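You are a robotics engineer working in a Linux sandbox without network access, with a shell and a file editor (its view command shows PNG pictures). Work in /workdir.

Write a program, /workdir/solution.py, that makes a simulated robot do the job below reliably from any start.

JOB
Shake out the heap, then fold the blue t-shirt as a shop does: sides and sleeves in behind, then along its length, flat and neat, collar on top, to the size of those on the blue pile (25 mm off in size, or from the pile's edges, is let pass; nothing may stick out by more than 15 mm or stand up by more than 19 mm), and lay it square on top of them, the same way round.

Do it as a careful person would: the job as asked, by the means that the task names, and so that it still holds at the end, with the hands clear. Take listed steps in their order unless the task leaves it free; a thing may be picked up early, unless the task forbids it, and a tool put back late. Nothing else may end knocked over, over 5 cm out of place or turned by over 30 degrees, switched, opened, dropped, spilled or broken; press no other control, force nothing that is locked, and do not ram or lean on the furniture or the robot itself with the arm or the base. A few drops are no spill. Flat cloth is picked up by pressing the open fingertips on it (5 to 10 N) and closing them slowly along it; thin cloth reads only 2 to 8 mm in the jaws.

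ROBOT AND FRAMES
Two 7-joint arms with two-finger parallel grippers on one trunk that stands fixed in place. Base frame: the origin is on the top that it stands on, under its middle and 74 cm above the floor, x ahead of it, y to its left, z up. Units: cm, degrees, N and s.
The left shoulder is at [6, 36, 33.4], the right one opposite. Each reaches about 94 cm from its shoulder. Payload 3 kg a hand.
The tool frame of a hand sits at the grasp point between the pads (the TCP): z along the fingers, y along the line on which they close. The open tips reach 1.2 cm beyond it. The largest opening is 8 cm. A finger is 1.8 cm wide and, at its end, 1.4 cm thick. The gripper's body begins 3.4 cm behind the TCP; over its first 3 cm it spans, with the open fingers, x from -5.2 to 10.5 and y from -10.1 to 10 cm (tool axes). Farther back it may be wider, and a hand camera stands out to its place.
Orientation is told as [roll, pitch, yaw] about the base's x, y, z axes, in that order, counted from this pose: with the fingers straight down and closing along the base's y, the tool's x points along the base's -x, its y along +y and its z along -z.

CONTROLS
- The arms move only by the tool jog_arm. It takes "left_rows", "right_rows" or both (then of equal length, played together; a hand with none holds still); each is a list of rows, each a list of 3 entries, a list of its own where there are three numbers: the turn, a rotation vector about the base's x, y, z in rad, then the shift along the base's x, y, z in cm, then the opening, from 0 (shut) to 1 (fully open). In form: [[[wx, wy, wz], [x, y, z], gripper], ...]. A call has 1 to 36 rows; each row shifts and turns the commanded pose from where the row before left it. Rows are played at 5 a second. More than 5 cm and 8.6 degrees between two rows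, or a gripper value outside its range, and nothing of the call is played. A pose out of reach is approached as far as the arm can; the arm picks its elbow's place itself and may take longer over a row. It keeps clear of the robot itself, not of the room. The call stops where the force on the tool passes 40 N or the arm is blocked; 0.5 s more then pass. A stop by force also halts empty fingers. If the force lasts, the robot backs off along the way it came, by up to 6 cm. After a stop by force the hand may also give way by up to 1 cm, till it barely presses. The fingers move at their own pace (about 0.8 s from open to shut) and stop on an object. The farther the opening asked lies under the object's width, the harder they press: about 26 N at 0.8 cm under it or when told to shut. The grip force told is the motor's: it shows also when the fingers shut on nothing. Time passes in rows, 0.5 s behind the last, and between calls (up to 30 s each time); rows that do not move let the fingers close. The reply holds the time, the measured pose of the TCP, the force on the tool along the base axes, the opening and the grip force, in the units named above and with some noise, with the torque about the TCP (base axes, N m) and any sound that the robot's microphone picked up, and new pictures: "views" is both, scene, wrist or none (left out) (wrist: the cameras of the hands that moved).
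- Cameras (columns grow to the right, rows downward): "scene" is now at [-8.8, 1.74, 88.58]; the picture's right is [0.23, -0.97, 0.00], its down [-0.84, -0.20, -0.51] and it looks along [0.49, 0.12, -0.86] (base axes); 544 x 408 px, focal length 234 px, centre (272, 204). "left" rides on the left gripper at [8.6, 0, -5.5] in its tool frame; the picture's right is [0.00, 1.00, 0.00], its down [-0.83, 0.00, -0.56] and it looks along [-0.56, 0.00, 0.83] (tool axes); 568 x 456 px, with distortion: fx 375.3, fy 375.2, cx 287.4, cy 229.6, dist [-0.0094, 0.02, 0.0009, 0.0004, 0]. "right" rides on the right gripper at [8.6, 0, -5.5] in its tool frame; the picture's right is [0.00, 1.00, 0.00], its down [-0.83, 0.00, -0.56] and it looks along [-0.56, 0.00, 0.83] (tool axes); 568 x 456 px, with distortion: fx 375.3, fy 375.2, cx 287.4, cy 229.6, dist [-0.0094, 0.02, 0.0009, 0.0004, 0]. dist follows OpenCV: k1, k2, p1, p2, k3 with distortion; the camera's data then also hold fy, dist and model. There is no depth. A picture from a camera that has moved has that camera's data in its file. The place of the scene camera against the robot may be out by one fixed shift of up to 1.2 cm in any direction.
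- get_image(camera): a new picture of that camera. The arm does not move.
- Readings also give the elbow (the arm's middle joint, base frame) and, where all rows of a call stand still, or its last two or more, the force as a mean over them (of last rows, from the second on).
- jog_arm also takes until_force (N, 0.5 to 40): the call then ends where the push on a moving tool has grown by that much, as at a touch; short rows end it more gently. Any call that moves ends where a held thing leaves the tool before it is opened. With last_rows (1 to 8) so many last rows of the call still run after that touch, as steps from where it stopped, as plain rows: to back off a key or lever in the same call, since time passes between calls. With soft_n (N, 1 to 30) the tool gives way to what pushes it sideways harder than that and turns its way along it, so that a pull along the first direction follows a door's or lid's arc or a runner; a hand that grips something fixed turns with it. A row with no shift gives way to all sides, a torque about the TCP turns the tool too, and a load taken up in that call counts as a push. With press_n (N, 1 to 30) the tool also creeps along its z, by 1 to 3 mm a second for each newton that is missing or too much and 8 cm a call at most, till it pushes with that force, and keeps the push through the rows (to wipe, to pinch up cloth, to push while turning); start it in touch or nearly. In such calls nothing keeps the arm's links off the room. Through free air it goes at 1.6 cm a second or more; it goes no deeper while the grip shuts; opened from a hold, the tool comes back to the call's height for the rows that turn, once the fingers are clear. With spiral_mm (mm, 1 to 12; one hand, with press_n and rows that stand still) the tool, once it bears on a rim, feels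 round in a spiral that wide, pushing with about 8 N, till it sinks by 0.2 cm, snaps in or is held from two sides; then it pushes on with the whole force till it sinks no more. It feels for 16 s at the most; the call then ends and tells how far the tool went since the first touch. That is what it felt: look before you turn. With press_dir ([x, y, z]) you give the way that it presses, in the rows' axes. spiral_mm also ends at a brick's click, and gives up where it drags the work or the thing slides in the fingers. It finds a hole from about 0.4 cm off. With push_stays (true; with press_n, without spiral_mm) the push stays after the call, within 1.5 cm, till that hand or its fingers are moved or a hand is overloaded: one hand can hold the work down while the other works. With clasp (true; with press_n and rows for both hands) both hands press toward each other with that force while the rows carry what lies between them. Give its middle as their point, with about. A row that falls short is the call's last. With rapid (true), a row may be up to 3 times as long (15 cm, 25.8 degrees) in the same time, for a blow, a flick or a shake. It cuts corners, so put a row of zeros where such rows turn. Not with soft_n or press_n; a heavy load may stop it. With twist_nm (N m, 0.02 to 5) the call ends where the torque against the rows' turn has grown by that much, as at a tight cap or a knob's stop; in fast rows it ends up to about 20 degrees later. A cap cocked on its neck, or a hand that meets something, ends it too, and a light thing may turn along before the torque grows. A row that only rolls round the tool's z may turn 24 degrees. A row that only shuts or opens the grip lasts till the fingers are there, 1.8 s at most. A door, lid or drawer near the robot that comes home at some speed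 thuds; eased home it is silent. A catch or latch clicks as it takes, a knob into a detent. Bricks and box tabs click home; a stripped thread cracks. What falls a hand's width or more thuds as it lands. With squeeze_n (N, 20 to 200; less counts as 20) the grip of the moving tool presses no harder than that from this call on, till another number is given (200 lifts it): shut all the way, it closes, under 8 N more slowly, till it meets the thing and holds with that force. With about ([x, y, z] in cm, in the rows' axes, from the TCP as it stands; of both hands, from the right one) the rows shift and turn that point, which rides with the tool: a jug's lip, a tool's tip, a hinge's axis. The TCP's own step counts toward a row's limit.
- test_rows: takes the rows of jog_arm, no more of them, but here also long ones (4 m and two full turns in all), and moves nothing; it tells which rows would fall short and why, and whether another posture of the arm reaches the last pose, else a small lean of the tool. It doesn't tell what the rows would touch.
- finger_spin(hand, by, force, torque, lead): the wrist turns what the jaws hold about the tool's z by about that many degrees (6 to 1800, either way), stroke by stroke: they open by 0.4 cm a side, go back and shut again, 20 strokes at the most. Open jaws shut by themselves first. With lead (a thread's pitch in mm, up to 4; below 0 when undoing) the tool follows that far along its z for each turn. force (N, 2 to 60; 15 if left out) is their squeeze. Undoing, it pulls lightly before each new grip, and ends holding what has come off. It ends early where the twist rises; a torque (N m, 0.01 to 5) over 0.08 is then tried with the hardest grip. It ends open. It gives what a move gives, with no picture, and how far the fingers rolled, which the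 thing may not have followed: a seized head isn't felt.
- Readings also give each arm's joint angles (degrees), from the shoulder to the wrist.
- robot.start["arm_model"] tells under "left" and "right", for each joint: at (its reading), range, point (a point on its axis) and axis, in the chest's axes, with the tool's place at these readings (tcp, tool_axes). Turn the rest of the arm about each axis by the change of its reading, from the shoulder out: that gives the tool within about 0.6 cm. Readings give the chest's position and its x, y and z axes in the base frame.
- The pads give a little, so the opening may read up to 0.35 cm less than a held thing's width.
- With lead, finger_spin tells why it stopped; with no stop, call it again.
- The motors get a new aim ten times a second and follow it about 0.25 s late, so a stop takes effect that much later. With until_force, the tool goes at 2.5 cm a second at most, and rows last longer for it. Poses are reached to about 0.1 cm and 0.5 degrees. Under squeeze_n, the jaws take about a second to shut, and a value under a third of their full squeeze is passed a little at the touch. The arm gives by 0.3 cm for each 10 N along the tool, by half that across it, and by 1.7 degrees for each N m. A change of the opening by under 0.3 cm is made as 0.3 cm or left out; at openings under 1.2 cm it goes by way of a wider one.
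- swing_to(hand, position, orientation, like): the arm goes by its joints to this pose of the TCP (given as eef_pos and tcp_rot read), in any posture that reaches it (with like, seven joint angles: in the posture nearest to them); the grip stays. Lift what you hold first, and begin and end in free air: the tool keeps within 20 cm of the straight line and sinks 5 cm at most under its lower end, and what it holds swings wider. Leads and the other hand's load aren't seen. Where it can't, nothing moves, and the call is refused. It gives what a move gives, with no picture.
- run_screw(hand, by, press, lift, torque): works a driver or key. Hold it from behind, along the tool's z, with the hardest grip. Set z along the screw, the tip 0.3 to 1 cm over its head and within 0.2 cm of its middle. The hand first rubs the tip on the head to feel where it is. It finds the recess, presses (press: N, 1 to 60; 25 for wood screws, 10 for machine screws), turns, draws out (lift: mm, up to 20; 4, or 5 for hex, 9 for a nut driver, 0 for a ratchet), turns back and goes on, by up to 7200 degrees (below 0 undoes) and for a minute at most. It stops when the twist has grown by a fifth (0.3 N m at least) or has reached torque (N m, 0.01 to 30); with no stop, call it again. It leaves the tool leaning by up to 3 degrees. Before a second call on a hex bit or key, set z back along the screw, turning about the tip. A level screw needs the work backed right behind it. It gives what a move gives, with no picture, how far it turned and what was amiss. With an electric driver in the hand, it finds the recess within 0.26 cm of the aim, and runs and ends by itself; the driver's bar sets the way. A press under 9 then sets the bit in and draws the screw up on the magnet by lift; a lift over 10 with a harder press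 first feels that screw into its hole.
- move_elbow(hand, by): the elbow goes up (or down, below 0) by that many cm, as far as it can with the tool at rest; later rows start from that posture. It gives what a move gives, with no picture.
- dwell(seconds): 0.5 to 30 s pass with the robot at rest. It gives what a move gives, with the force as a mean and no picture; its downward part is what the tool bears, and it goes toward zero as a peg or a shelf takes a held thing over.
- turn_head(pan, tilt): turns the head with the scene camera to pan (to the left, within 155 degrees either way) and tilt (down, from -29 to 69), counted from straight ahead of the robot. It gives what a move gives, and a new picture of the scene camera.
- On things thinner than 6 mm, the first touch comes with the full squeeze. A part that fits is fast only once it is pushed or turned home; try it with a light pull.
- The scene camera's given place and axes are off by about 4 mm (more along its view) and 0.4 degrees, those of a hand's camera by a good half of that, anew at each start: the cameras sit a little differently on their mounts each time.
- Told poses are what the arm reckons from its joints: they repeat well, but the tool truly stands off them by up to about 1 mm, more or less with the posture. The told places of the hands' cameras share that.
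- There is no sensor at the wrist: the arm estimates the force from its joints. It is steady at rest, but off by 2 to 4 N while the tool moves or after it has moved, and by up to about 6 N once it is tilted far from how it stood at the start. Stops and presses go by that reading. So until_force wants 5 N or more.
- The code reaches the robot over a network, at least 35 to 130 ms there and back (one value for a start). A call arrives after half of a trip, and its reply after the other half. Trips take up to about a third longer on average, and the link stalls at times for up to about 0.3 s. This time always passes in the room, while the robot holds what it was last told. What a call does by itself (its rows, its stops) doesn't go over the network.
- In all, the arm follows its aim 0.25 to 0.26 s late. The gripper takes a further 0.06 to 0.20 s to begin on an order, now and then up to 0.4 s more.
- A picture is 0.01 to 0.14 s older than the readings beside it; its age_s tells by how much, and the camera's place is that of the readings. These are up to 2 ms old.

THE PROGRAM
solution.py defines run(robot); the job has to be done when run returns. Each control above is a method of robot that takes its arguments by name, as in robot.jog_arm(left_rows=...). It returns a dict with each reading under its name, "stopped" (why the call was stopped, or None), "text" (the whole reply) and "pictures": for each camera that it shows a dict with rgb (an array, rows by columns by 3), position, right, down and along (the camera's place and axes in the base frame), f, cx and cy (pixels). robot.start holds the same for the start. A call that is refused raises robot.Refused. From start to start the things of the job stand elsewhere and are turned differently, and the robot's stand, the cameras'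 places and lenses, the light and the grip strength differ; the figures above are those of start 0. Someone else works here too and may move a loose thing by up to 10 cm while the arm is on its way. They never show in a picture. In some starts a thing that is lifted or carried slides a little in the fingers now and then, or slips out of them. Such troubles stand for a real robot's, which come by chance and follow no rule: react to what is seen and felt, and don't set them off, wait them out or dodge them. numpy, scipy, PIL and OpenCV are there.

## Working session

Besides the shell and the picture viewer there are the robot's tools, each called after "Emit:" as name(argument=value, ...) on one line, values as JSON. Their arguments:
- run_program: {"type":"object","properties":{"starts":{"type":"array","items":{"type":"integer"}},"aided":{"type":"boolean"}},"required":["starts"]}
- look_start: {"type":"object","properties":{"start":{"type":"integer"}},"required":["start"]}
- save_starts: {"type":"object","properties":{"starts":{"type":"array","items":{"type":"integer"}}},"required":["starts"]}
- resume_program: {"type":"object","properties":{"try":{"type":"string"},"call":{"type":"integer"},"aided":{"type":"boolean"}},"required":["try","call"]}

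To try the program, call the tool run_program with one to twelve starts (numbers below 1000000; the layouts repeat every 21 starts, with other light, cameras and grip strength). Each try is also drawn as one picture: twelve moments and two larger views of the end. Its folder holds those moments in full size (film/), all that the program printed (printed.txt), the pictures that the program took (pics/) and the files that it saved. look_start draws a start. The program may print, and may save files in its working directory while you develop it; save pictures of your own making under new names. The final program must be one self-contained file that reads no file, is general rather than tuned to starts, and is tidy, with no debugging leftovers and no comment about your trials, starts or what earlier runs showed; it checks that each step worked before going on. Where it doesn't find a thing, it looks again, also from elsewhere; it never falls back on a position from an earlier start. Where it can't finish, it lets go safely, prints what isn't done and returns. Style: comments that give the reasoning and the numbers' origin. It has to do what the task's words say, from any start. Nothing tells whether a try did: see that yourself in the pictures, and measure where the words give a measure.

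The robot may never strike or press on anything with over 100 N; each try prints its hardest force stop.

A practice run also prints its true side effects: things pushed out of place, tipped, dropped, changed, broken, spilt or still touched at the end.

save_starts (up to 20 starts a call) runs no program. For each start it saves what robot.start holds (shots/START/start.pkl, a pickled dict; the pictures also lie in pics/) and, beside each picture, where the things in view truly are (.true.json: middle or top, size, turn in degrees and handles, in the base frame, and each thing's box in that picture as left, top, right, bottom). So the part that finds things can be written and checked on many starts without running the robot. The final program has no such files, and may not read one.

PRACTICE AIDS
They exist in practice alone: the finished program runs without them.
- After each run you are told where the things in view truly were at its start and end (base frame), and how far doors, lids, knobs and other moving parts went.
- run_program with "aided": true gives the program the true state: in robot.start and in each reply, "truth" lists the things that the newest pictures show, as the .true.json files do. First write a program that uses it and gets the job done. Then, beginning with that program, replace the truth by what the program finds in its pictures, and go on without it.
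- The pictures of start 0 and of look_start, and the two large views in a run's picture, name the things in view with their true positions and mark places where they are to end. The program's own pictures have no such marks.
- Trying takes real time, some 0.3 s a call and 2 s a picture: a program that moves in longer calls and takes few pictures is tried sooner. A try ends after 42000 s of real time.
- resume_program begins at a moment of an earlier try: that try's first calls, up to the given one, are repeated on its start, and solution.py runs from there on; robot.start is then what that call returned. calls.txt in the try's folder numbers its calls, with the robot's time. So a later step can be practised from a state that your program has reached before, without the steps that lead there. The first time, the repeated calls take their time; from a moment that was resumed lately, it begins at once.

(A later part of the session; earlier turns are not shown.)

```bash
cd /workdir; cat src/d_cloth.py
```

```text
# ---------------------------------------------------------------- handling cloth

def pinch(bot, targets, opening=1.0):
    """Press the open fingertips on the cloth and close them; targets is {hand: (TCP, tool axes)}.
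    The tips reach 1.2 cm past the TCP and the arm gives 0.3 cm for 10 N, so a TCP at 1.2 to 1.6,
    by the cloth's thickness, presses with 5 to 10 N."""
    poses = {}
    for h, (p, R) in targets.items():
        # Lean only about the closing line, so that both fingers touch, and keep their edges' height.
        R = bot.arm[h].eased(np.add(p, [0, 0, 3]), R, axis=R[:, 1])
        poses[h] = np.add(p, [0, 0, 1.2 * (-R[2, 2] - 1) + 0.9 * abs(R[2, 0])]), R
    bot.move(**{h: (p + [0, 0, 7], R, opening) for h, (p, R) in poses.items()}, **FAST)
    # Slowly over the last 2 cm, or the touch is a blow; then shut by 1 cm a row, sinking a trace.
    steps = [(z, opening) for z in (2, 1.2, 0.7, 0.35, 0.1, 0, 0)]
    steps += [(-0.01 * k, g) for k, g in enumerate(np.arange(opening - 0.12, 0.15, -0.12), 1)]
    steps.append((steps[-1][0], 0))
    if bot.move(**{h: [(p + [0, 0, z], R, g) for z, g in steps] for h, (p, R) in poses.items()}, ease=False, touch=True):
        bot.jog(poses, [0.1, 0])  # too much cloth under the tips: ease off, and shut
    bot.check_hold(poses)


def shake(bot, hands, views='none'):
    bot.jog(hands, [-11, 0, 11, 0] * 2, rapid=True, views=views)
    bot.check_hold(hands)


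def widen(bot, span, **options):
    """Draw the hands apart along y to that span, or till the cloth is taut; gives the span reached.
    8 N is twice the error of the force reading, and stretches the knit by about 4 cm."""
    more = (span - bot.pos('left')[1] + bot.pos('right')[1]) / 2
    bot.move(**both(lambda h: (bot.pos(h) + [0, SIDE[h] * more, 0], None, 0)),
             step=0.5, ease=False, touch=True, until_force=8, **options)
    bot.check_hold()
    return bot.pos('left')[1] - bot.pos('right')[1]


def release(bot, opening, *shifts):
    """Open no wider than needed and leave by these shifts, so as not to disturb the cloth."""
    at = both(bot.pos)
    bot.move(**both(lambda h: [(None, None, opening)] + [(at[h] + s, None, opening) for s in shifts]), ease=False)


def withdraw(bot):
    """After a failure: set down what is held, and take the arms up to where they began."""
    start, at = bot.robot.start, both(bot.pos)
    back = max(0, np.mean([at[h][0] for h in HANDS]) - 40)  # so that nothing falls over the far edge
    down = {h: ([at[h][0] - back, at[h][1], min(at[h][2], 20)], bot.rot(h), 0) for h in HANDS if bot.holds(h)}
    for step in (lambda h: down.get(h, (None, None, None)),
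                 lambda h: (None, None, 1),
                 lambda h: ([*bot.pos(h)[:2], max(bot.pos(h)[2], 22)], bot.rot(h), 1)):
        try:
            bot.move(**both(step), touch=True)
        except Failed:
            continue
    waiting = [h for h in HANDS if not bot.swing(h, start, start[h + '_joint angles'])]
    for h in waiting:  # the other arm may have been in its way
        bot.swing(h, start, start[h + '_joint angles'])


# ---------------------------------------------------------------- shaking out

SIDE_SPAN = 54.6  # hem corner to sleeve corner along one side, just taut, with the lead below
LONG_SPAN = 77.0  # draws the diagonal taut, which is the longest way across the shirt
LEAD = 10.0  # the sleeve's corner stands out this far past the side seam, so it is held higher


def pick_up(bot):
    """Take the loose shirt with the right hand by the tip that lies farthest from its middle."""
    for elsewhere in (None, (39, 35), (30, -15)):
        things = (look(bot, elsewhere, 1.0) if elsewhere else survey(bot, 1.0)).things(bot.pile)
        if things and things[0].sum() * CELL ** 2 > 250:  # even a tight heap covers more
            break
    else:
        raise Failed('the shirt was not found')
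    points = MAP[things[0]]
    middle = points.mean(0)
    points = points[(points[:, 0] > 18) & (points[:, 0] < 56) & (np.abs(points[:, 1] + 2) < 38)]  # in reach
    if not len(points):
        raise Failed('the shirt lies out of reach')
    spot, way = corner(points, points[np.argmax(np.linalg.norm(points - middle, axis=1))] - middle)
    R = tool(nearest_angle(way + 90, 45, 180))
    bot.move(left=([47, 42, 40], across('left'), 1), right=([40, -12, 28], R, 1), **FAST)
    bot.move(right=([*spot, 20], R, 1), **FAST)
    pinch(bot, {'right': ([*spot, 1.45], R)})


def take_lowest(bot, hand):
    """Shake the shirt from one hand and trail it over the table. The tip that hung lowest is a
    corner, and the other hand takes it."""
    s, other, p = SIDE[hand], OTHER[hand], bot.pos(hand)
    middle = 0 if hand == 'right' else -10  # keeps the shirt off the pile
    bot.move(**{hand: [([max(p[0], 36), 0.7 * p[1], max(p[2], 35)], None, 0),
                       ([46, middle - 10 * s, 80], across(hand, 10, 65), 0)],
                other: [(None, None, 1), ([47, -33 * s, 36], across(other), 1)]}, **FAST)
    shake(bot, [hand])
    bot.move(**{hand: ([46, middle + 38 * s, 40], across(hand, -10, 10), 0),
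                other: ([46, middle - 18 * s, 30], across(other, 0, -10), 1)}, views='wrist')
    bot.check_hold([hand])
    points = View(bot.state['pictures'][other], 0.5).shirt(bot.pile)[0]
    spot, way = corner(points, [-0.1, -s])
    pinch(bot, {other: ([*spot, 1.3], tool(nearest_angle(way, 90 * s, 180)))})


def hold_up(bot):
    """Stretch the shirt between the hands, shake it, and tell from its outline how it is held.
    Gives that, and how far below the hands the corner hangs that is to be taken next."""
    def hands(span, lead=0, middle=0):
        return both(lambda h: ([47, middle + SIDE[h] * span / 2, 60 + lead * (h == 'right')], across(h, -12, 20), 0))

    apart = np.linalg.norm(bot.pos('left') - bot.pos('right'))
    bot.move(**hands(np.clip(apart - 1, 26, 50)), rapid=True, step=7, turn=14)
    span = widen(bot, LONG_SPAN)
    long = span > 63  # a side is taut at 60 or less, the two sleeves at 66 or more
    bot.move(**(hands(span - 3) if long else hands(min(span - 2, SIDE_SPAN), LEAD, -3)))
    shake(bot, HANDS, views='scene')
    depth, ink = hanging_outline(bot)
    lowest = depth.max()

    def at(percent, within=4):
        return np.median(depth[percent - within:percent + within + 1])

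    if lowest < 24:  # even folded in half, the shirt would hang lower
        return 'tangled', lowest
    if long and min(at(25), at(75)) > 43:  # between the sleeves hangs the body's whole length
        return 'sleeves', at(50, 20)
    if long and lowest > 35 and min(at(10), at(90)) < 20:  # beside a hem corner hangs only a thin wedge
        return 'diagonal' if at(10, 8) < at(90, 8) else 'mirrored', lowest
    # Under a side hangs the body's width of 48, then the other sleeve, then the shoulders.
    if not long and span > 49 and 30 < at(37, 12) < 51 and lowest > 55 and depth.argmax() > 55 and at(90) > 40:
        return 'side, front' if ink > 0.008 else 'side, back', at(30, 10)  # the print is 3 to 6 % of the front
    return 'other', lowest


def change_corner(bot, hand, slant, depth):
    """Trail the shirt's lower edge onto the table. While the other hand keeps it up, this one lets
    go and takes the corner that hung lowest, counting slant cm more for each cm to the left."""
    s, y = SIDE[hand], both(lambda h: bot.pos(h)[1] - SIDE[h])
    x = 25 if hand == 'right' else 29  # the lowest point touches down here, still within reach
    bot.move(**both(lambda h: [([x, y[h], depth + 4], across(h, -42, 10), 0),
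                               ([x + 3, y[h], depth - 3], across(h, -42, 10), 0),
                               ([50, y[h], max(depth + x - 49, 6)], across(h, -15, 10), 0)]))
    bot.check_hold([OTHER[hand]])
    bot.move(**{hand: [(None, None, 1), (bot.pos(hand) + [0, 0, 8], None, 1),
                       ([36, 6 * s + 11 * slant, 32], tool(-80 * s, -20, 14 * s), 1)]}, views='wrist', **FAST)
    spot, way = corner(View(bot.state['pictures'][hand], 0.5).shirt(bot.pile)[0], [-1, slant])
    pinch(bot, {hand: ([*spot, 1.3], tool(nearest_angle(way, -45 * s, 90)))})


# For each hold: the hand that changes, and the slant that singles out its next corner. The way leads
# from the mirrored diagonal to both sleeves, on to a diagonal, and on to a side. From a side that
# shows the back, the other hem corner gives the other diagonal.
NEXT = {'mirrored': ('right', -0.6), 'sleeves': ('left', 1), 'diagonal': ('right', 0.6), 'side, back': ('left', 1)}


def shake_out(bot):
    """Work from whatever the hands hold to the side hold with the print toward the robot."""
    took, mishaps = ['left', 'right'], 0  # the hands in the order in which they took hold
    for _ in range(20):
        try:
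            holding = [h for h in HANDS if bot.holds(h)]
            if not holding:
                took.append('right')
                pick_up(bot)
            elif len(holding) == 1:
                took.append(OTHER[holding[0]])
                take_lowest(bot, holding[0])
            else:
                hold, depth = hold_up(bot)
                if hold == 'side, front':
                    return
                if hold == 'tangled':  # the hand that has more layers lets go
                    bot.move(**{max(HANDS, key=lambda h: bot.state[h + '_opening']): (None, None, 1)})
                    continue
                hand, slant = NEXT.get(hold, (None, 0))
                if hand is None or took[-2:] == [hand, hand]:  # the older grip may be a poor one
                    hand = OTHER[took[-1]]
                    slant = 0.6 * SIDE[hand]
                took.append(hand)
                change_corner(bot, hand, slant, depth)
            mishaps = 0
        except Failed as why:
            print('Taking hold again:', why)
            mishaps += 1
            if mishaps > 1:
                withdraw(bot)
    raise Failed('the shirt could not be shaken out')


# ---------------------------------------------------------------- folding

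FAR_EDGE = 53.5  # of the folded shirt; the table ends at 57


def lay_face_up(bot):
    """Let the lower part sink onto the table near the robot, and draw the held side out from there.
    That lays the far half flat, which is where the fold line is."""
    y, lead, end = both(lambda h: bot.pos(h)[1]), {'left': 0, 'right': LEAD}, {'left': 53, 'right': 58}
    bot.move(**both(lambda h: [([25, y[h], 57 + lead[h]], across(h, -40, 10), 0),
                               ([25, y[h], 32 + lead[h]], across(h, -42, 5), 0),
                               ([25 + lead[h] / 2, y[h], 25 + lead[h] / 2], across(h, -42, 5), 0),
                               ([end[h] - 8, y[h], 10], across(h, -30), 0),
                               ([end[h], y[h] - 0.6 * SIDE[h], 3], across(h, -25), 0)]))  # slack, or it snaps back
    bot.check_hold()
    release(bot, 0.5, [2, 0, 3], [3, 0, 12])


def fold_line(bot):
    """The ends of the line on which the far side folds. The body is 48 wide and the pile 28, so at
    the hem the line runs 9.7 inside the side seam. The shoulder has no such edge and lies askew,
    drawn in by the sleeve: there the line passes 1.8 beyond the end of the print's lowest line."""
    points, lines = survey(bot, 0.3).shirt(bot.pile)
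    if not lines:
        raise Failed('the print does not face up')
    hem = points[points[:, 0] > 38, 1].max(initial=-99)
    seam = np.median([extent(points, 1, hem - d)[1] for d in range(5, 18)])
    print_end = max(lines, key=lambda line: line[:, 1].max())[:, 0].max()
    bot.require(13 < seam - print_end < 22, 'the side was not laid flat')  # 16.5 when it lies square
    x = {'left': seam - 9.7, 'right': print_end + 1.8}
    return {'left': np.array([x['left'], extent(points, 0, x['left'])[1]]),
            'right': np.array([x['right'], extent(points, 0, x['right'])[0]])}


def fold_sides(bot):
    """Lift the shirt by the fold line: the far side and sleeve drop behind. Lower it toward the
    robot till just the folded width still hangs, so that the near side and sleeve lie face down,
    and lay the front over them."""
    opening = 0.58  # gathers 4.6 cm: enough to hold both layers, little enough for a sharp fold
    ends = fold_line(bot)
    spots = both(lambda h: ends[h] - [0, 2.0 if h == 'left' else -1.6])
    bot.move(**both(lambda h: ([*spots[h], 22], across(h), opening)), **FAST)
    pinch(bot, both(lambda h: ([*spots[h], 1.2 if h == 'left' else 1.3], across(h))), opening)

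    # The near fold rolls as the hands go out again, so the width comes to half of their way out
    # plus half of their height at the turn, less 2.4 for the bends.
    width = bot.pile.width - 0.6
    turn, height = FAR_EDGE - width - 3.2, width + 1.5

    def way(span, *stations):
        return both(lambda h: [([x, -7 + SIDE[h] * span / 2, z], across(h, lean), 0) for x, z, lean in stations])

    top = (48, 52, -5)
    lay = [(turn + 11, height + 11, -25), *[(turn, height, -40)] * 4,  # wait for the cloth to swing in
           (turn + 6, height - 6, -40), (FAR_EDGE - 6, 6, -30), (FAR_EDGE, 2.4, -30)]
    bot.move(**way(np.linalg.norm(bot.pos('left') - bot.pos('right')), (42, 25, -10), top))
    bot.prepare(**way(60, top, *lay))
    span = widen(bot, 63.6, views='scene')  # the line is 67 long, less the two pinches: this draws it straight
    # The hem hangs straight down, by 38, only if its back was caught along with its front.
    bot.require(np.median(hanging_outline(bot)[0][2:7]) > 30, 'the hem was not caught by both layers')
    bot.move(**way(span - 0.7, *lay))
    bot.check_hold()
    release(bot, 0.35, [2.5, 0, 0.3], [5, 0, 1.5], [5, 0, 12])


def see_strip(bot):
    """Check the strip. Gives the half that is to lie on top, as a rectangle as wide as the strip
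    is at the fold, and where the print begins in it."""
    points, lines = survey(bot, 1.0).shirt(bot.pile)
    pile = bot.pile
    ys = np.arange(points[:, 1].min() + 8, points[:, 1].max() - 3)
    if len(ys) < 40 or not lines:
        raise Failed('the sides were not folded in')
    slope, x = np.polyfit(ys, [extent(points, 1, y).mean() for y in ys], 1)
    axis = Rect((x, 0), heading((slope, 1)))
    points, ink = axis.local(points), axis.local(np.vstack(lines))
    collar, hem = points[:, 0].min(), points[:, 0].max()
    length = pile.length - 0.9  # the fold's bend adds the rest
    widths = [np.ptp(extent(points, 0, collar + d)) for d in np.arange(8, length)]
    bot.require(abs(np.median(widths) - pile.width) < 2.3, 'the shirt is not as wide as the pile')
    bot.require(np.abs(points[:, 1]).max() < np.median(widths) / 2 + 2, 'a corner sticks out at the side')
    bot.require(64 < hem - collar < 2 * length + 2, 'the shirt does not lie at its full length')
    bot.require(abs(ink[:, 1].min() + ink[:, 1].max()) / 2 < 3, 'the print is not in the middle')
    edges = extent(points, 0, collar + length)
    top = Rect(axis.at(collar + length / 2, edges.mean()), axis.angle, length, np.ptp(edges))
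    return top, print_start(ink) - [collar + length / 2, edges.mean()]


def print_start(ink):
    """The middle of the print's upper edge, in the axes that its points are given in."""
    return np.array([np.percentile(ink[:, 0], 1), np.mean(np.percentile(ink[:, 1], [1, 99]))])


def by_the_sides(rect, width, near):
    """Poses for holding a folded shirt of that width by its two sides, 1.6 cm inside them, at a
    place along the rectangle. The hands lean apart to make room for their bodies, and both
    cameras face away from the robot."""
    def pose(hand, along, z, lean=0, stretch=0):
        side = 1 if hand == near else -1
        apart = 5 if hand == near else 20 if hand == 'right' else 12
        return (np.r_[rect.at(along, side * (width - 3.2 + stretch) / 2), z],
                tool(rect.angle + 90, *(lean * rect.u - side * apart * rect.v)), 0)
    return pose


def take_by_the_sides(bot, pose, along, z, opening):
    bot.move(**both(lambda h: (pose(h, along, 24)[0] + [0, 14 * SIDE[h], 0], pose(h, along, 24)[1], opening)), **FAST)
    bot.move(**both(lambda h: (*pose(h, along, 16)[:2], opening)), **FAST)
    pinch(bot, both(lambda h: pose(h, along, z)[:2]), opening)


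def leave_by_the_sides(bot, way):
    bot.check_hold()
    release(bot, 0.5, [0, 0, 0], [*way, 4], [*way, 12])
    bot.move(**both(lambda h: (bot.pos(h) + [0, 14 * SIDE[h], 8], None, 1)), **FAST)
    bot.move(left=([48, 30, 40], tool(-30, -10), 1), right=ASIDE, **FAST)


def fold_length(bot, top):
    """Lift the strip by the fold and carry that over the collar, which draws the hem half in.
    Coming back on an arc about the collar lays the upper half flat over it. The hem half is left
    doubled; it straightens when the shirt is drawn onto the pile."""
    pose, fold = by_the_sides(top, top.width, near='left'), top.length / 2
    take_by_the_sides(bot, pose, fold, 1.4, 0.85)  # a wide bite, to get all six layers
    bot.move(**both(lambda h: [pose(h, fold, 6, 0, 0.6), pose(h, fold - 22, 24, -30 * (h == 'left'), 1)]))
    bot.check_hold()
    bot.move(**both(lambda h: [pose(h, fold - back, z, -15, 1) for back, z in ((11, 24), (4.5, 14), (2.5, 3))]))
    leave_by_the_sides(bot, top.u)


def see_packet(bot, top):
    """Check the folded shirt on the table. Gives its rectangle, as wide as it is at the fold."""
    points = look(bot, top.centre + [0, 12], 2.0).shirt(bot.pile)[0]
    packet = Rect.around(points, top.angle)
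    bot.require(abs(packet.length - top.length + 1) < 4 and packet.width < bot.pile.width + 3,
                'the shirt did not fold cleanly along its length')
    edges = extent(packet.local(points), 0, packet.length / 2 - 3)
    return Rect(packet.at(0, edges.mean()), packet.angle, packet.length, np.ptp(edges))


def draw_onto_pile(bot, packet):
    """Take the folded shirt by its fold and draw it up the pile's collar end and along the pile.
    With the fold held 17 cm up, the trailing half of the shirt keeps to the surface, whose drag
    pulls the layers straight."""
    opening, pile = 0.65, bot.pile
    start, over = by_the_sides(packet, packet.width, 'right'), by_the_sides(pile, packet.width, 'right')
    fold = packet.length / 2 + 0.4 - 4 * opening  # one finger comes down just on the fold
    take_by_the_sides(bot, start, fold, 1.6, opening)
    bot.move(**both(lambda h: [start(h, fold + 1, 6, 0, 0.6), over(h, -20, 17, 0, 1)]))
    bot.check_hold()
    end = pile.length / 2 - 3.6  # the fold unfurls this far ahead of the fingers
    bot.move(**both(lambda h: [over(h, -8, 17, 0, 1), over(h, 4, 17, 5, 1), over(h, end, PILE_TOP + 3, 15, 1)]), step=3)
    leave_by_the_sides(bot, pile.u)


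def check_stack(bot, print_place):
    """The shirt has the pile's colour, so its place on the pile is told by its print, and what
    sticks out by the outline of both."""
    pile = bot.pile
    look(bot, pile.centre, STACK_TOP)
    outline, face = (View(bot.state['pictures']['left'], z) for z in (STACK_TOP, PILE_TOP + 2.5))
    stack = max(outline.things(), key=lambda thing: (pile.outside(MAP[thing]) < 0).sum(), default=None)
    ink = MAP[face.ink & (pile.outside(MAP) < 0)]
    if stack is None or len(ink) < 50:
        raise Failed('the shirt is not seen on the pile')
    bot.require(pile.outside(MAP[stack]).max() < 2.2, 'the shirt sticks out over the pile')
    bot.require(np.abs(print_start(pile.local(ink)) - print_place).max() < 2.5, 'the shirt is not square on the pile')


def clear_pile(bot):
    """Take a badly laid shirt off the pile, and set it down on the right."""
    pile = bot.pile
    for along in (-12, 0, 10):
        spot, R = pile.at(along, 0), across('right')
        if not look(bot, pile.centre, 1.0).things(None):
            continue
        bot.move(left=([47, 55, 40], across('left'), 1), right=([*spot, 22], R, 1), **FAST)
        bot.move(right=([*spot, PILE_TOP + 1], R, 1), step=0.5, touch=True, until_force=7)
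        bot.jog(['right'], [0])
        if bot.holds('right'):
            bot.move(right=[([*spot, 45], R, 0), ([42, -32, 40], R, 0), ([42, -32, 12], R, 0), (None, None, 1), ASIDE])
            return
        bot.move(right=[(None, None, 1), ([*spot, 22], R, 1), ASIDE])


# ---------------------------------------------------------------- the job

ATTEMPTS = 4


def fold_and_stack(bot):
    if bot.home:
        clear_pile(bot)
        see_pile(bot, PILE_TOP)
        return_pile(bot, PILE_TOP)
    shake_out(bot)
    lay_face_up(bot)
    fold_sides(bot)
    top, print_place = see_strip(bot)
    fold_length(bot, top)
    fetch_pile(bot, see_packet(bot, top))
    draw_onto_pile(bot, see_packet(bot, top))
    check_stack(bot, print_place)


def run(robot):
    bot, undone = Bot(robot), []
    try:
        bot.call('turn_head', pan=0, tilt=55)  # takes in the table and a shirt held up over it
        bot.pile = find_pile(bot)
        for attempt in range(1, ATTEMPTS + 1):
            bot.flaws = undone if attempt == ATTEMPTS else None
            try:
                fold_and_stack(bot)
                break
            except Failed as why:
                print(f'Attempt {attempt} failed: {why}')
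                if bot.home or attempt == ATTEMPTS or not any(bot.holds(h) for h in HANDS):
                    withdraw(bot)
        else:
            undone.append('the shirt is not folded and laid on the pile')
        if bot.home:
            return_pile(bot, STACK_TOP)
    except Failed as why:
        undone.append(str(why))
        withdraw(bot)
    print('Not done: ' + '; '.join(undone) if undone else 'The shirt lies folded on the pile.')
```

```bash
cd /workdir; cat src/b_see.py src/c_pile.py src/shim.py
```

```text
# ---------------------------------------------------------------- seeing

CELL = 0.25  # of the map into which pictures are laid; about two pixels of a hand's camera
MAP = np.stack(np.meshgrid(np.arange(70, -10, -CELL), np.arange(100, -55, -CELL), indexing='ij'), -1)
PILE_TOP = 4.7  # a board of 0.8 and two folded shirts of about 2
STACK_TOP = 6.5  # where the outline is widest once the third shirt lies on them
ASIDE = ([50, -38, 26], across('right', -10), 1)  # the right hand, out of the left camera's view


def seen_at(picture, mask, points):
    """The picture's mask at the places where these points show in it."""
    d = points - np.asarray(picture['position'])
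    depth = np.maximum(d @ picture['along'], 1e-3)
    x, y = d @ picture['right'] / depth, d @ picture['down'] / depth
    if 'dist' in picture:
        k1, k2, p1, p2, k3 = picture['dist']
        r2 = np.minimum(x * x + y * y, 2.0)
        gain = 1 + k1 * r2 + k2 * r2 ** 2 + k3 * r2 ** 3
        x, y = (x * gain + 2 * p1 * x * y + p2 * (r2 + 2 * x * x),
                y * gain + p1 * (r2 + 2 * y * y) + 2 * p2 * x * y)
    column = picture['cx'] + picture['f'] * x
    row = picture['cy'] + picture.get('fy', picture['f']) * y
    return cv2.remap(*(a.astype(np.float32) for a in (mask, column, row)), cv2.INTER_LINEAR) > 0.5


def cloth_and_ink(picture, points):
    """Which points show blue cloth, and which of them show its print. Blueness is a ratio of
    colours, which shade does not change, taken against the picture's least blue parts, which
    takes out the camera's colour cast; the cloth lies about 0.6 above them."""
    log = np.log(cv2.GaussianBlur(picture['rgb'].astype(np.float32), (0, 0), 0.8) + 8)
    blueness = log[..., 2] - (log[..., 0] + log[..., 1]) / 2
    blue = blueness > np.median(blueness[blueness < np.percentile(blueness, 5) + 0.35]) + 0.3
    cloth = seen_at(picture, ndi.binary_fill_holes(ndi.binary_closing(blue, iterations=2) | blue), points)
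    return cloth, ndi.binary_erosion(cloth, iterations=4) & ~seen_at(picture, blue, points)


def pieces(mask, least):
    """The mask's connected parts of more than so many cells, largest first."""
    labels, count = ndi.label(mask)
    sizes = np.bincount(labels.ravel(), minlength=count + 1)
    return [labels == k for k in 1 + np.argsort(-sizes[1:]) if sizes[k] > least]


class View:
    """A picture laid onto the level plane at height z, as seen from above."""

    def __init__(self, picture, z):
        self.camera, self.z = np.asarray(picture['position']), z
        self.cloth, self.ink = cloth_and_ink(picture, np.dstack([MAP, np.full(MAP.shape[:2], z)]))

    def things(self, pile=None):
        """The blue things of over 30 square cm, apart from what the pile covers."""
        cloth = self.cloth
        for z in (0, PILE_TOP) if pile else ():
            scale = (self.camera[2] - z) / (self.camera[2] - self.z)
            cloth = cloth & (pile.outside(self.camera[:2] + (MAP - self.camera[:2]) * scale) > 2)
        return pieces(ndi.binary_opening(cloth, iterations=2), 30 / CELL ** 2)

    def shirt(self, pile):
        """The loose shirt's points, and those of each line of its print (the lines run along x)."""
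        things = self.things(pile)
        if not things:
            raise Failed('the shirt is not in view')
        ink = self.ink & things[0]
        lines = [MAP[line & ink] for line in pieces(ndi.binary_dilation(ink, np.ones((7, 1))), 40)]
        return MAP[things[0]], [line for line in lines if len(line) > 15]


def look(bot, at, z):
    """Look straight down on a place with the left hand's camera, which is set 34 degrees off the
    fingers. They hide the far side, so the hand stands a little beyond the place."""
    bot.move(left=([at[0] + 9, at[1], 45], tool(0, -34), 1), right=ASIDE, views='wrist', exact=False, **FAST)
    return View(bot.state['pictures']['left'], z)


def survey(bot, z):
    """Look down from high enough to see all 68 cm of the shirt lying across the table."""
    bot.move(left=[([48, 20, 30], across('left', -10), 1), ([43, 0, 51], tool(-3, -28, -7), 1)],
             right=[([50, -33, 22], *ASIDE[1:]), ASIDE], views='wrist', **FAST)
    return View(bot.state['pictures']['left'], z)


def corner(points, toward):
    """Where to pinch the corner that reaches farthest that way, and the way it points.
    2.2 cm in from the tip leaves room for the cloth to slide a little in the fingers."""
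    tip = points[np.argmax(points @ toward)]
    way = heading(tip - points[np.linalg.norm(points - tip, axis=1) < 6.5].mean(0))
    return tip - 2.2 * unit(way), way


def extent(points, axis, value):
    """The least and the greatest other coordinate of the points that have this one."""
    line = points[np.abs(points[:, axis] - value) < 0.6, 1 - axis]
    if not len(line):
        raise Failed('the shirt does not lie as it should')
    return np.array([line.min(), line.max()])


def hanging_outline(bot):
    """From the scene picture, at each hundredth of the way from the left hand to the right: how
    far below the hands the cloth ends. Also the share of it that shows print."""
    left, right = bot.pos('left'), bot.pos('right')
    drop = np.arange(0, 80, 0.5)[:, None]
    points = left + (right - left) * np.linspace(0, 1, 101)[None, :, None] - drop[..., None] * [0, 0, 1]
    cloth, ink = cloth_and_ink(bot.state['pictures']['scene'], points)
    parts = pieces(cloth & (points[..., 2] > -3), 100)
    if not parts:
        raise Failed('nothing is seen hanging from the hands')
    cloth = parts[0]
    return np.where(cloth, drop, 0).max(0), ink[cloth].mean()


# ---------------------------------------------------------------- the pile

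def find_pile(bot):
    """The pile is the blue thing that fills its rectangle. Look closely at what the head sees,
    then along the table."""
    seen = View(bot.state['pictures']['scene'], PILE_TOP).things()
    places = sorted((MAP[thing].mean(0) for thing in seen), key=lambda p: -p[1])
    for x, y in places + [(36, y) for y in (60, 35, 10, -15)]:
        at = np.array([np.clip(x, 30, 42), y])
        view = look(bot, at, PILE_TOP)
        for thing in view.things():
            pile = Rect.around(MAP[thing], 0)
            full = thing.sum() * CELL ** 2 > 0.88 * pile.length * pile.width  # the collar's notch is 5 %
            whole = np.linalg.norm(pile.centre - at) < 14 and 22 < pile.width < pile.length < 42
            ink = pile.local(MAP[thing & view.ink])
            if full and whole and len(ink):
                if np.median(ink[:, 0]) < 0:  # the print lies in the half away from the collar
                    raise Failed('the pile lies with its collars away from the robot')
                return pile
    raise Failed('the pile was not found')


def fit_outline(cloth, guess):
    """The pile's pose within 12 cm and 30 degrees of the guess that lays its three straight edges
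    on the cloth's outline, and the misfit from 0 to 1. The errors are capped, so cloth that
    touches the pile or a hidden stretch of edge does not draw the fit aside."""
    depth = (ndi.distance_transform_edt(cloth) - ndi.distance_transform_edt(~cloth)) * CELL
    a, b = guess.length / 2, guess.width / 2
    edge = [(x, y) for x in np.linspace(6 - a, a - 1, 14) for y in (-b, b)]
    edge += [(a, y) for y in np.linspace(1 - b, b - 1, 14)]
    inner = [(x, y) for x in np.linspace(6 - a, a - 2, 4) for y in np.linspace(2 - b, b - 2, 4)]
    x, y = np.array(edge + inner).T
    best = np.r_[guess.centre, guess.angle]
    for reach, cap in ((12, 3), (2, 1.5), (0.5, 0.8)):
        steps = np.linspace(-reach, reach, 13)
        poses = best + np.stack(np.meshgrid(steps, steps, 2.5 * steps), -1).reshape(-1, 3)
        cos, sin = unit(poses[:, 2:])
        places = np.array([poses[:, :1] + cos * x - sin * y, poses[:, 1:2] + sin * x + cos * y])
        error = ndi.map_coordinates(depth, (MAP[0, 0, :, None, None] - places) / CELL, order=1, mode='nearest')
        error[:, len(edge):] = np.minimum(error[:, len(edge):], 0)
        misfit = np.minimum(np.abs(error), cap).mean(1) / cap
        best = poses[misfit.argmin()]
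    return guess.moved(best[:2], best[2]), misfit.min()


def see_pile(bot, z):
    """Measure where the pile is now; look from other places if its outline does not fit."""
    fits = []
    for shift in ((0, 0), (0, 12), (0, -12)):
        fits.append(fit_outline(look(bot, bot.pile.centre + shift, z).cloth, bot.pile))
        bot.pile, misfit = min(fits, key=lambda fit: fit[1])
        if misfit < 0.5:
            return
    if misfit > 0.65:
        raise Failed('the pile is not where it should be')


COLLAR_END, RIGHT_SIDE, FOLD_END, LEFT_SIDE = 0, 90, 180, -90  # the way a push on it goes, from u


def push(bot, goal, face):
    """Slide the pile toward a pose with the left hand's open fingers flat against one face.
    A sliding plate turns by spot * way / r^2 when pushed at that spot beside its middle, with
    r^2 = 132 the square of the mean distance of its underside from the middle. Pushed there, it
    stays against both fingers and follows the hand."""
    pile = bot.pile
    half, other = pile.length / 2 - 0.5, pile.width / 2  # the collar's tips are not the pile's end
    if face in (LEFT_SIDE, RIGHT_SIDE):
        half, other = other, half
    outermost = 0.5 * other  # both fingers, 5.4 cm to each side, must meet the board
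    turn = goal.angle - pile.angle
    ahead, aside = Rect(pile.centre, pile.angle + face + turn / 2).local(goal.centre)
    if ahead < 0.5:
        raise Failed('the pile cannot be pushed there')
    aside = np.clip(aside, -ahead / 4, ahead / 4)  # more of a slant, and the fingers would slide
    most = (outermost + 2) * ahead  # the push may act 2 cm off the middle between the fingers
    turn = np.clip(turn, *np.degrees((np.array([-most, most]) - half * aside) / 132))
    spot = np.clip(-(132 * np.radians(turn) + half * aside) / ahead, -outermost, outermost)

    def pushed(t):
        centre = Rect(pile.centre, pile.angle + face + turn * t / 2).at(ahead * t, aside * t)
        return Rect(centre, pile.angle + face + turn * t)

    def hand(t, gap, z):
        # Leant by 38 degrees, the gripper's body stays off the shirts; its fingertips then stand
        # 2 cm ahead of the TCP and, at z = 1.7, low enough to bear on the board.
        at = pushed(t)
        return np.r_[at.at(-half - gap - 2.05, spot), z], tool(at.angle - 182, *38 * at.u), 1

    down, slide = hand(0, 2.5, 1.7), [hand(t, 0, 1.7) for t in np.linspace(0, 1, 7)]
    away = [hand(1, 2.5, 2), hand(1, 3.5, 9), hand(1, 3.5, 17)]
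    for (p, _, _), x in zip(away, (0, 38, 43)):  # rising nearer to the shoulder would fold the arm up
        p[0] = max(p[0], x)
    bot.move(left=hand(0, 2.5, 17), ease=False, **FAST)
    bot.prepare(ease=False, left=[down] + slide + away)
    bot.move(left=hand(0, 2.5, 9), ease=False)
    if bot.move(left=down, ease=False, step=1, touch=True, until_force=10):
        raise Failed('something lies where the fingers should go down')
    bot.pile = pile.moved(pushed(0.5).centre, pile.angle + turn / 2)  # the best guess if it is cut short
    bot.move(left=slide, ease=False, step=1.5)
    bot.pile = pile.moved(pushed(1).centre, pile.angle + turn)
    bot.move(left=away, ease=False)


def steer(bot, next_push, z):
    """Push and look, till next_push(pile) asks for no more."""
    for _ in range(8):
        order = next_push(bot.pile)
        if order is None:
            return
        try:
            push(bot, *order)
        except Failed as why:
            print('A push went wrong:', why)
            withdraw(bot)
        see_pile(bot, z)
    raise Failed('the pile could not be brought to its place')


def turning_push(pile, face, angle):
    """The shortest push on that face that turns the pile to this angle: about 1 cm for each
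    5 degrees, slanted to help the turn."""
    turn = angle - pile.angle
    way = Rect(pile.centre, pile.angle + face + turn / 2)
    return pile.moved(way.at(abs(turn) / 5, -turn / 22), angle), face


def fetch_pile(bot, packet):
    """Bring the pile in line with the folded shirt, collar end toward it. The gap of 9 cm leaves
    room for the hands, and for the shirt's lower half to straighten before it meets the pile."""
    see_pile(bot, PILE_TOP)
    bot.home = bot.pile
    goal = bot.pile.moved(packet.at((packet.length + bot.pile.length) / 2 + 9, 0), 90)

    def next_push(pile):
        if pile.angle < 45 and pile.centre[1] > 30:
            # Far enough out and in for its corners to pass the left arm's foot as it turns.
            return pile.moved((45, 24), 18), LEFT_SIDE
        if pile.angle < 65:
            return turning_push(pile, RIGHT_SIDE, 88)
        if pile.centre[1] > goal.centre[1] + 2.5:
            return goal, FOLD_END

    steer(bot, next_push, PILE_TOP)


def return_pile(bot, z):
    """Slide the pile back to within 2 cm and 8 degrees of where it stood."""
    home = bot.home
    # The turn is to end about 7 cm to the right of home, since the last push aims best over such
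    # a way; past y = 60 the hand could not get behind the pile for it.
    x, y = home.centre + [0.5, -7] - turning_push(home.moved((0, 0), 88), FOLD_END, home.angle)[0].centre
    staging = home.moved((x, min(y, 60)), 88)

    def next_push(pile):
        if pile.angle > home.angle + 40:
            if pile.angle > 65 and pile.centre[1] < staging.centre[1] - 8:
                return staging, COLLAR_END
            return turning_push(pile, FOLD_END, home.angle)
        along, aside = pile.local(home.centre)
        if abs(aside) > max(1.5, -along):
            return home, RIGHT_SIDE if aside > 0 else LEFT_SIDE
        if along < -1.5:
            return home, FOLD_END

    steer(bot, next_push, z)
    bot.home = None




# ================================================================ development only
import time as _time
_LOG = open('log.txt', 'w')
np.set_printoptions(precision=1, suppress=True, linewidth=200)
_print = print
def log(*a): _print(*a, file=_LOG, flush=True)
def print(*a): _print(*a); log('PRINT', *a)
Rect.__repr__ = lambda s: 'Rect(%.1f %.1f a=%.1f %.1fx%.1f)' % (*s.centre, s.angle, s.length, s.width)
_call = Bot.call
FILM = True
class _Cap(Exception): pass
def _logged(s, name, **k):
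    if FILM and name == 'jog_arm' and k.get('views', 'none') == 'none' and (0 in s.grip.values()): k['views'] = 'scene'
    t = _time.time(); s.n = getattr(s, 'n', 0) + 1
    try: st = _call(s, name, **k)
    except Failed as e: log(s.n, name, 'REFUSED', e); raise
    log(s.n, name, 't=%.1f real=%.0f' % (st['time'], _time.time() - t), *[x for h in HANDS for x in (h[0].upper(), st[h + '_eef_pos'], np.round(st[h + '_tcp_rot']).astype(int).tolist(), st[h + '_opening'], 'F', st[h + '_wrist_force'], 'E', np.round(st[h + '_elbow']).astype(int).tolist())], st.get('stopped') or '')
    for c, p in (st.get('pictures') or {}).items(): log('   pic', c, int(p['rgb'][::37, ::41].sum()))
    if st['time'] > CAP: print('CAP'); raise _Cap
    for t in st.get('truth') or []:
        if 'own_corners' in t: log('   truth', t['own_corners'], t['neck'], t['lies_open'], t['top_z'])
    return st
Bot.call = _logged
def things(b): return [(t['name'][:5], t['centre'], t['yaw']) for t in b.state.get('truth') or [] if 'own_corners' not in t]
def cloth(b): return ([t for t in b.state.get('truth') or [] if 'own_corners' in t] or [None])[0]
def held(b):
    t = cloth(b)
    if t is None: return ''
    d = both(lambda h: np.linalg.norm(np.array(t['own_corners']) - b.pos(h), axis=1))
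    return {h: (int(d[h].argmin()), float(d[h].min().round(1))) for h in HANDS}
def stereo(b, c, name):
    for dy in (-7, 7):
        b.move(left=([c[0] + 9, c[1] + dy, 40], tool(0, -34), 1), views='wrist', exact=False, **FAST); log('STEREO', name, b.n)
def _wrap(name, after=None):
    f = globals()[name]
    def g(b, *a, **k):
        log('==', name, *a)
        r = f(b, *a, **k)
        x = after(b, r, *a) if after else ''
        if after or r is not None: _print('%3d t=%.0f' % (b.n, b.state['time']), name, '' if r is None else r, x or ''); log('-->', name, r, x)
        return r
    globals()[name] = g
top_z = lambda b: 'top_z %s' % (cloth(b) or {}).get('top_z')
_wrap('find_pile', lambda b, r: things(b))
_wrap('see_pile', lambda b, r, z: (b.pile, things(b)))
_wrap('hold_up', lambda b, r: (held(b), hanging_outline(b)[0][5::10].astype(int), 'ink %.3f' % hanging_outline(b)[1], 'span %.1f' % (b.pos('left')[1] - b.pos('right')[1])))
_wrap('pinch', lambda b, r, t, *a: [(h, b.pos(h), b.state[h + '_opening'], b.state[h + '_wrist_force'][2]) for h in t])
_wrap('see_strip', lambda b, r: (top_z(b), STEREO and stereo(b, (38, -2), 'strip')))
_wrap('see_packet', lambda b, r, t: top_z(b))
_wrap('check_stack', lambda b, r, p: (top_z(b), STEREO and stereo(b, b.pile.centre, 'stack')))
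_wrap('return_pile', lambda b, r, z: (top_z(b), STEREO and stereo(b, b.pile.centre, 'end')))
_wrap('widen')
for _n in ('pick_up', 'take_lowest', 'change_corner', 'lay_face_up', 'fold_line', 'fold_sides', 'fold_length', 'fetch_pile', 'draw_onto_pile', 'clear_pile', 'withdraw', 'push'): _wrap(_n)
_require = Bot.require
def _soft(s, ok, flaw):
    if not ok: print('FLAW', flaw)
    if not any(w in flaw for w in LENIENT): _require(s, ok, flaw)
Bot.require = _soft
STEREO = True
LENIENT = ('as wide', 'middle', 'over the pile', 'square', 'cleanly', 'sticks', 'full length', 'laid flat')
CAP = 420
ATTEMPTS = 2

_run = run
def run(robot):
    try: _run(robot)
    except _Cap: pass
```

```bash
cd /workdir; cat t/dry.py; echo ------; cat t/d9.py; echo -----; cat t/dry2.py; cat t/sub.py; ls; ls t
```

```text
import sys,time,pickle,copy; sys.path.insert(0,'/workdir')
import numpy as np, core, cv2
from core import *
from mock import Mock
np.set_printoptions(precision=1,suppress=True,linewidth=200)
Rect.__repr__=lambda s:'Rect(%.1f %.1f a=%.1f %.1fx%.1f)'%(*s.centre,s.angle,s.length,s.width)
W={'shirt':None,'ink':None,'pile':None,'hangs':[]}
def disc(c,r): return np.linalg.norm(MAP-c,axis=2)<r
def box(r): return r.outside(MAP)<0
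def spike(a,b,w=8):
    a,b=np.array(a,float),np.array(b,float); r=Rect(a,heading(b-a)); q=r.local(MAP); L=np.linalg.norm(b-a)
    return (q[...,0]>0)&(np.abs(q[...,1])<w*(1-q[...,0]/L))
def fake(picture,points):
    p=W['pile']; cloth=box(p); ink=box(Rect(p.at(8,0),p.angle,13,15))
    if W['shirt'] is not None: cloth=cloth|W['shirt']
    if W['ink'] is not None: ink=ink|W['ink']
    return cloth,ink
core.cloth_and_ink=fake
def before(name,f):
    g=getattr(core,name)
    def w(bot,*a,**k):
        if not QUIET: print('==',name,a if name in('push','take_lowest','change_corner') else '')
        m.stage=name; f(bot,*a,**k); return g(bot,*a,**k)
    setattr(core,name,w)
def after(name,f):
    g=getattr(core,name)
    def w(bot,*a,**k):
        r=g(bot,*a,**k); f(bot,*a,**k); return r
    setattr(core,name,w)
def S(shirt,ink=None): W['shirt'],W['ink']=shirt,ink
before('pick_up',lambda b:S(disc((43,10),9)|spike((43,10),TIP)))
before('take_lowest',lambda b,h:S(spike((46,-25),(47,3)) if h=='right' else spike((46,10),(48,-20))))
before('change_corner',lambda b,h,t,d:S(disc((40,0),12)|spike((40,0),(17,10) if h=='right' and t>0 else (24,-9) if h=='right' else (31,13))))
before('hold_up',lambda b:W.update(now=W['hangs'].pop(0)))
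before('lay_face_up',lambda b:0)
before('fold_sides',lambda b:S(box(Rect((38,-6),90,58,30)),box(Rect((30,-10),90,2.5,14))))
before('see_strip',lambda b:S(box(Rect((40,-8),90,68,27)),box(Rect((40,-16),90,13,15))))
before('fold_length',lambda b,t:0)
before('see_packet',lambda b,t:S(box(Rect((40,-25.3),90,33.5,27))))
before('draw_onto_pile',lambda b,p:0)
before('check_stack',lambda b,p:S(None))
before('clear_pile',lambda b:0)
before('push',lambda b,g,f:0)
def pushed(b,g,f):
    p=b.pile; W['pile']=p.moved(p.centre+RNG.normal(0,NOISE,2),p.angle+RNG.normal(0,3*NOISE)); print('   push',f,'->',W['pile'])
after('push',pushed)
H={'diagonal':(78,[2,8,16,40,43,42,41,37,31,22],0),'mirrored':(78,[2,8,16,40,43,42,41,37,31,22][::-1],0),'sleeves':(68,[6,40,55,54,53,52,51,50,49,50],.04),'sleeves-':(68,[6,40,55,54,53,52,51,50,49,50],0),'side':(58,[40,41,43,46,47,49,52,67,64,54],.04),'side-':(58,[40,41,43,46,47,49,52,67,64,54],0),'other':(45,[60]*10,0),'short':(68,[26]*10,0),'tangled':(68,[20]*10,0),'left':(58,[54,64,67,52,49,47,46,43,41,40],0)}
_widen=core.widen
core.widen=lambda b,span,**k:_widen(b,min(span,H[W['now']][0]) if span>70 else span,**k)
def outline(bot):
    s,d,i=H[W['now']]; return np.interp(np.arange(101),np.arange(5,100,10),d),i
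core.hanging_outline=outline
class M(Mock):
    def jog_arm(s,**k):
        import io,contextlib
        f=io.StringIO()
        with contextlib.redirect_stdout(f): r=Mock.jog_arm(s,**k)
        for l in f.getvalue().splitlines(): print(s.stage if QUIET else '',l)
        return r
def go(home,hangs,shot=0,tip=(29,17),quiet=True,noise=0,seed=0):
    global m,QUIET,TIP,NOISE,RNG
    QUIET,TIP,NOISE,RNG=quiet,tip,noise,np.random.default_rng(seed)
    W.update(pile=Rect(*home,35.2,27.5),hangs=list(hangs),shirt=None,ink=None)
    m=M(pickle.load(open('/workdir/shots/%d/start.pkl'%shot,'rb')),quiet); m.stage='start'
    t=time.process_time(); core.run(m); print('  home',home,'end',W['pile'],'t=%.0f cpu=%.0f'%(m.t,time.process_time()-t))
if __name__=='__main__':
    go(((35.1,51.9),1.7),['diagonal','side'],quiet=False)
------
from dry import *
import sys
i=int(sys.argv[1])
go(((33.4,56.4),-5.6),['other','short','tangled','mirrored','sleeves','diagonal','side'],shot=i,tip=[(29,17),(53,3),(50,25),(40,-8)][i%4],quiet=False)
-----
from dry import *
import json,glob
homes=[((35.1,59.6),.7),((34.9,62),4.4),((34.4,57.2),2.9),((35.1,51.9),1.7),((33.4,56.4),-5.6),((33.4,59.5),7),((32.3,59.7),14),((32.4,61.6),8.9),((35.1,48.8),0),((32.4,62.4),-12.5),((32,48),-12),((35.5,63),14.5),((32,48),14)]
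seqs=[['diagonal','side'],['sleeves','diagonal','side'],['sleeves-','diagonal','side'],['other','left','side-','diagonal','side'],['other','short','tangled','mirrored','sleeves','diagonal','side']]
for i,h in enumerate(homes):
    print('#',i,h,seqs[i%5]); go(h,seqs[i%5],shot=i,tip=[(29,17),(53,3),(50,25),(40,-8)][i%4],noise=0.8,seed=i)
def sub(f,a,b):
    f='/workdir/src/'+{'a':'a_robot.py','b':'b_see.py','c':'c_pile.py','d':'d_cloth.py'}.get(f,f)
    s=open(f).read(); assert s.count(a)==1,(f,a,s.count(a)); open(f,'w').write(s.replace(a,b))
armstart.py
core.py
dry7.py
dry8.py
exp3.py
exp4.py
exp5.py
exp6.py
exp7.py
exp8.py
hang.py
holds.py
hv.py
kin.py
lg
lib0.py
lib1.py
lib2.py
lib3.py
lib4.py
log.txt
mk
mock.py
montage.py
ov.py
ov2.py
ov3.py
picks.py
pics
pile.py
pile2.py
pk.py
res1.py
res2.py
runs
shots
solution.py
src
src_017
start0
stereo.py
t
util.py
d9.py
dry.py
dry2.py
dry3.py
dry_s.py
hl.py
log.txt
see.py
strips.py
sub.py
```

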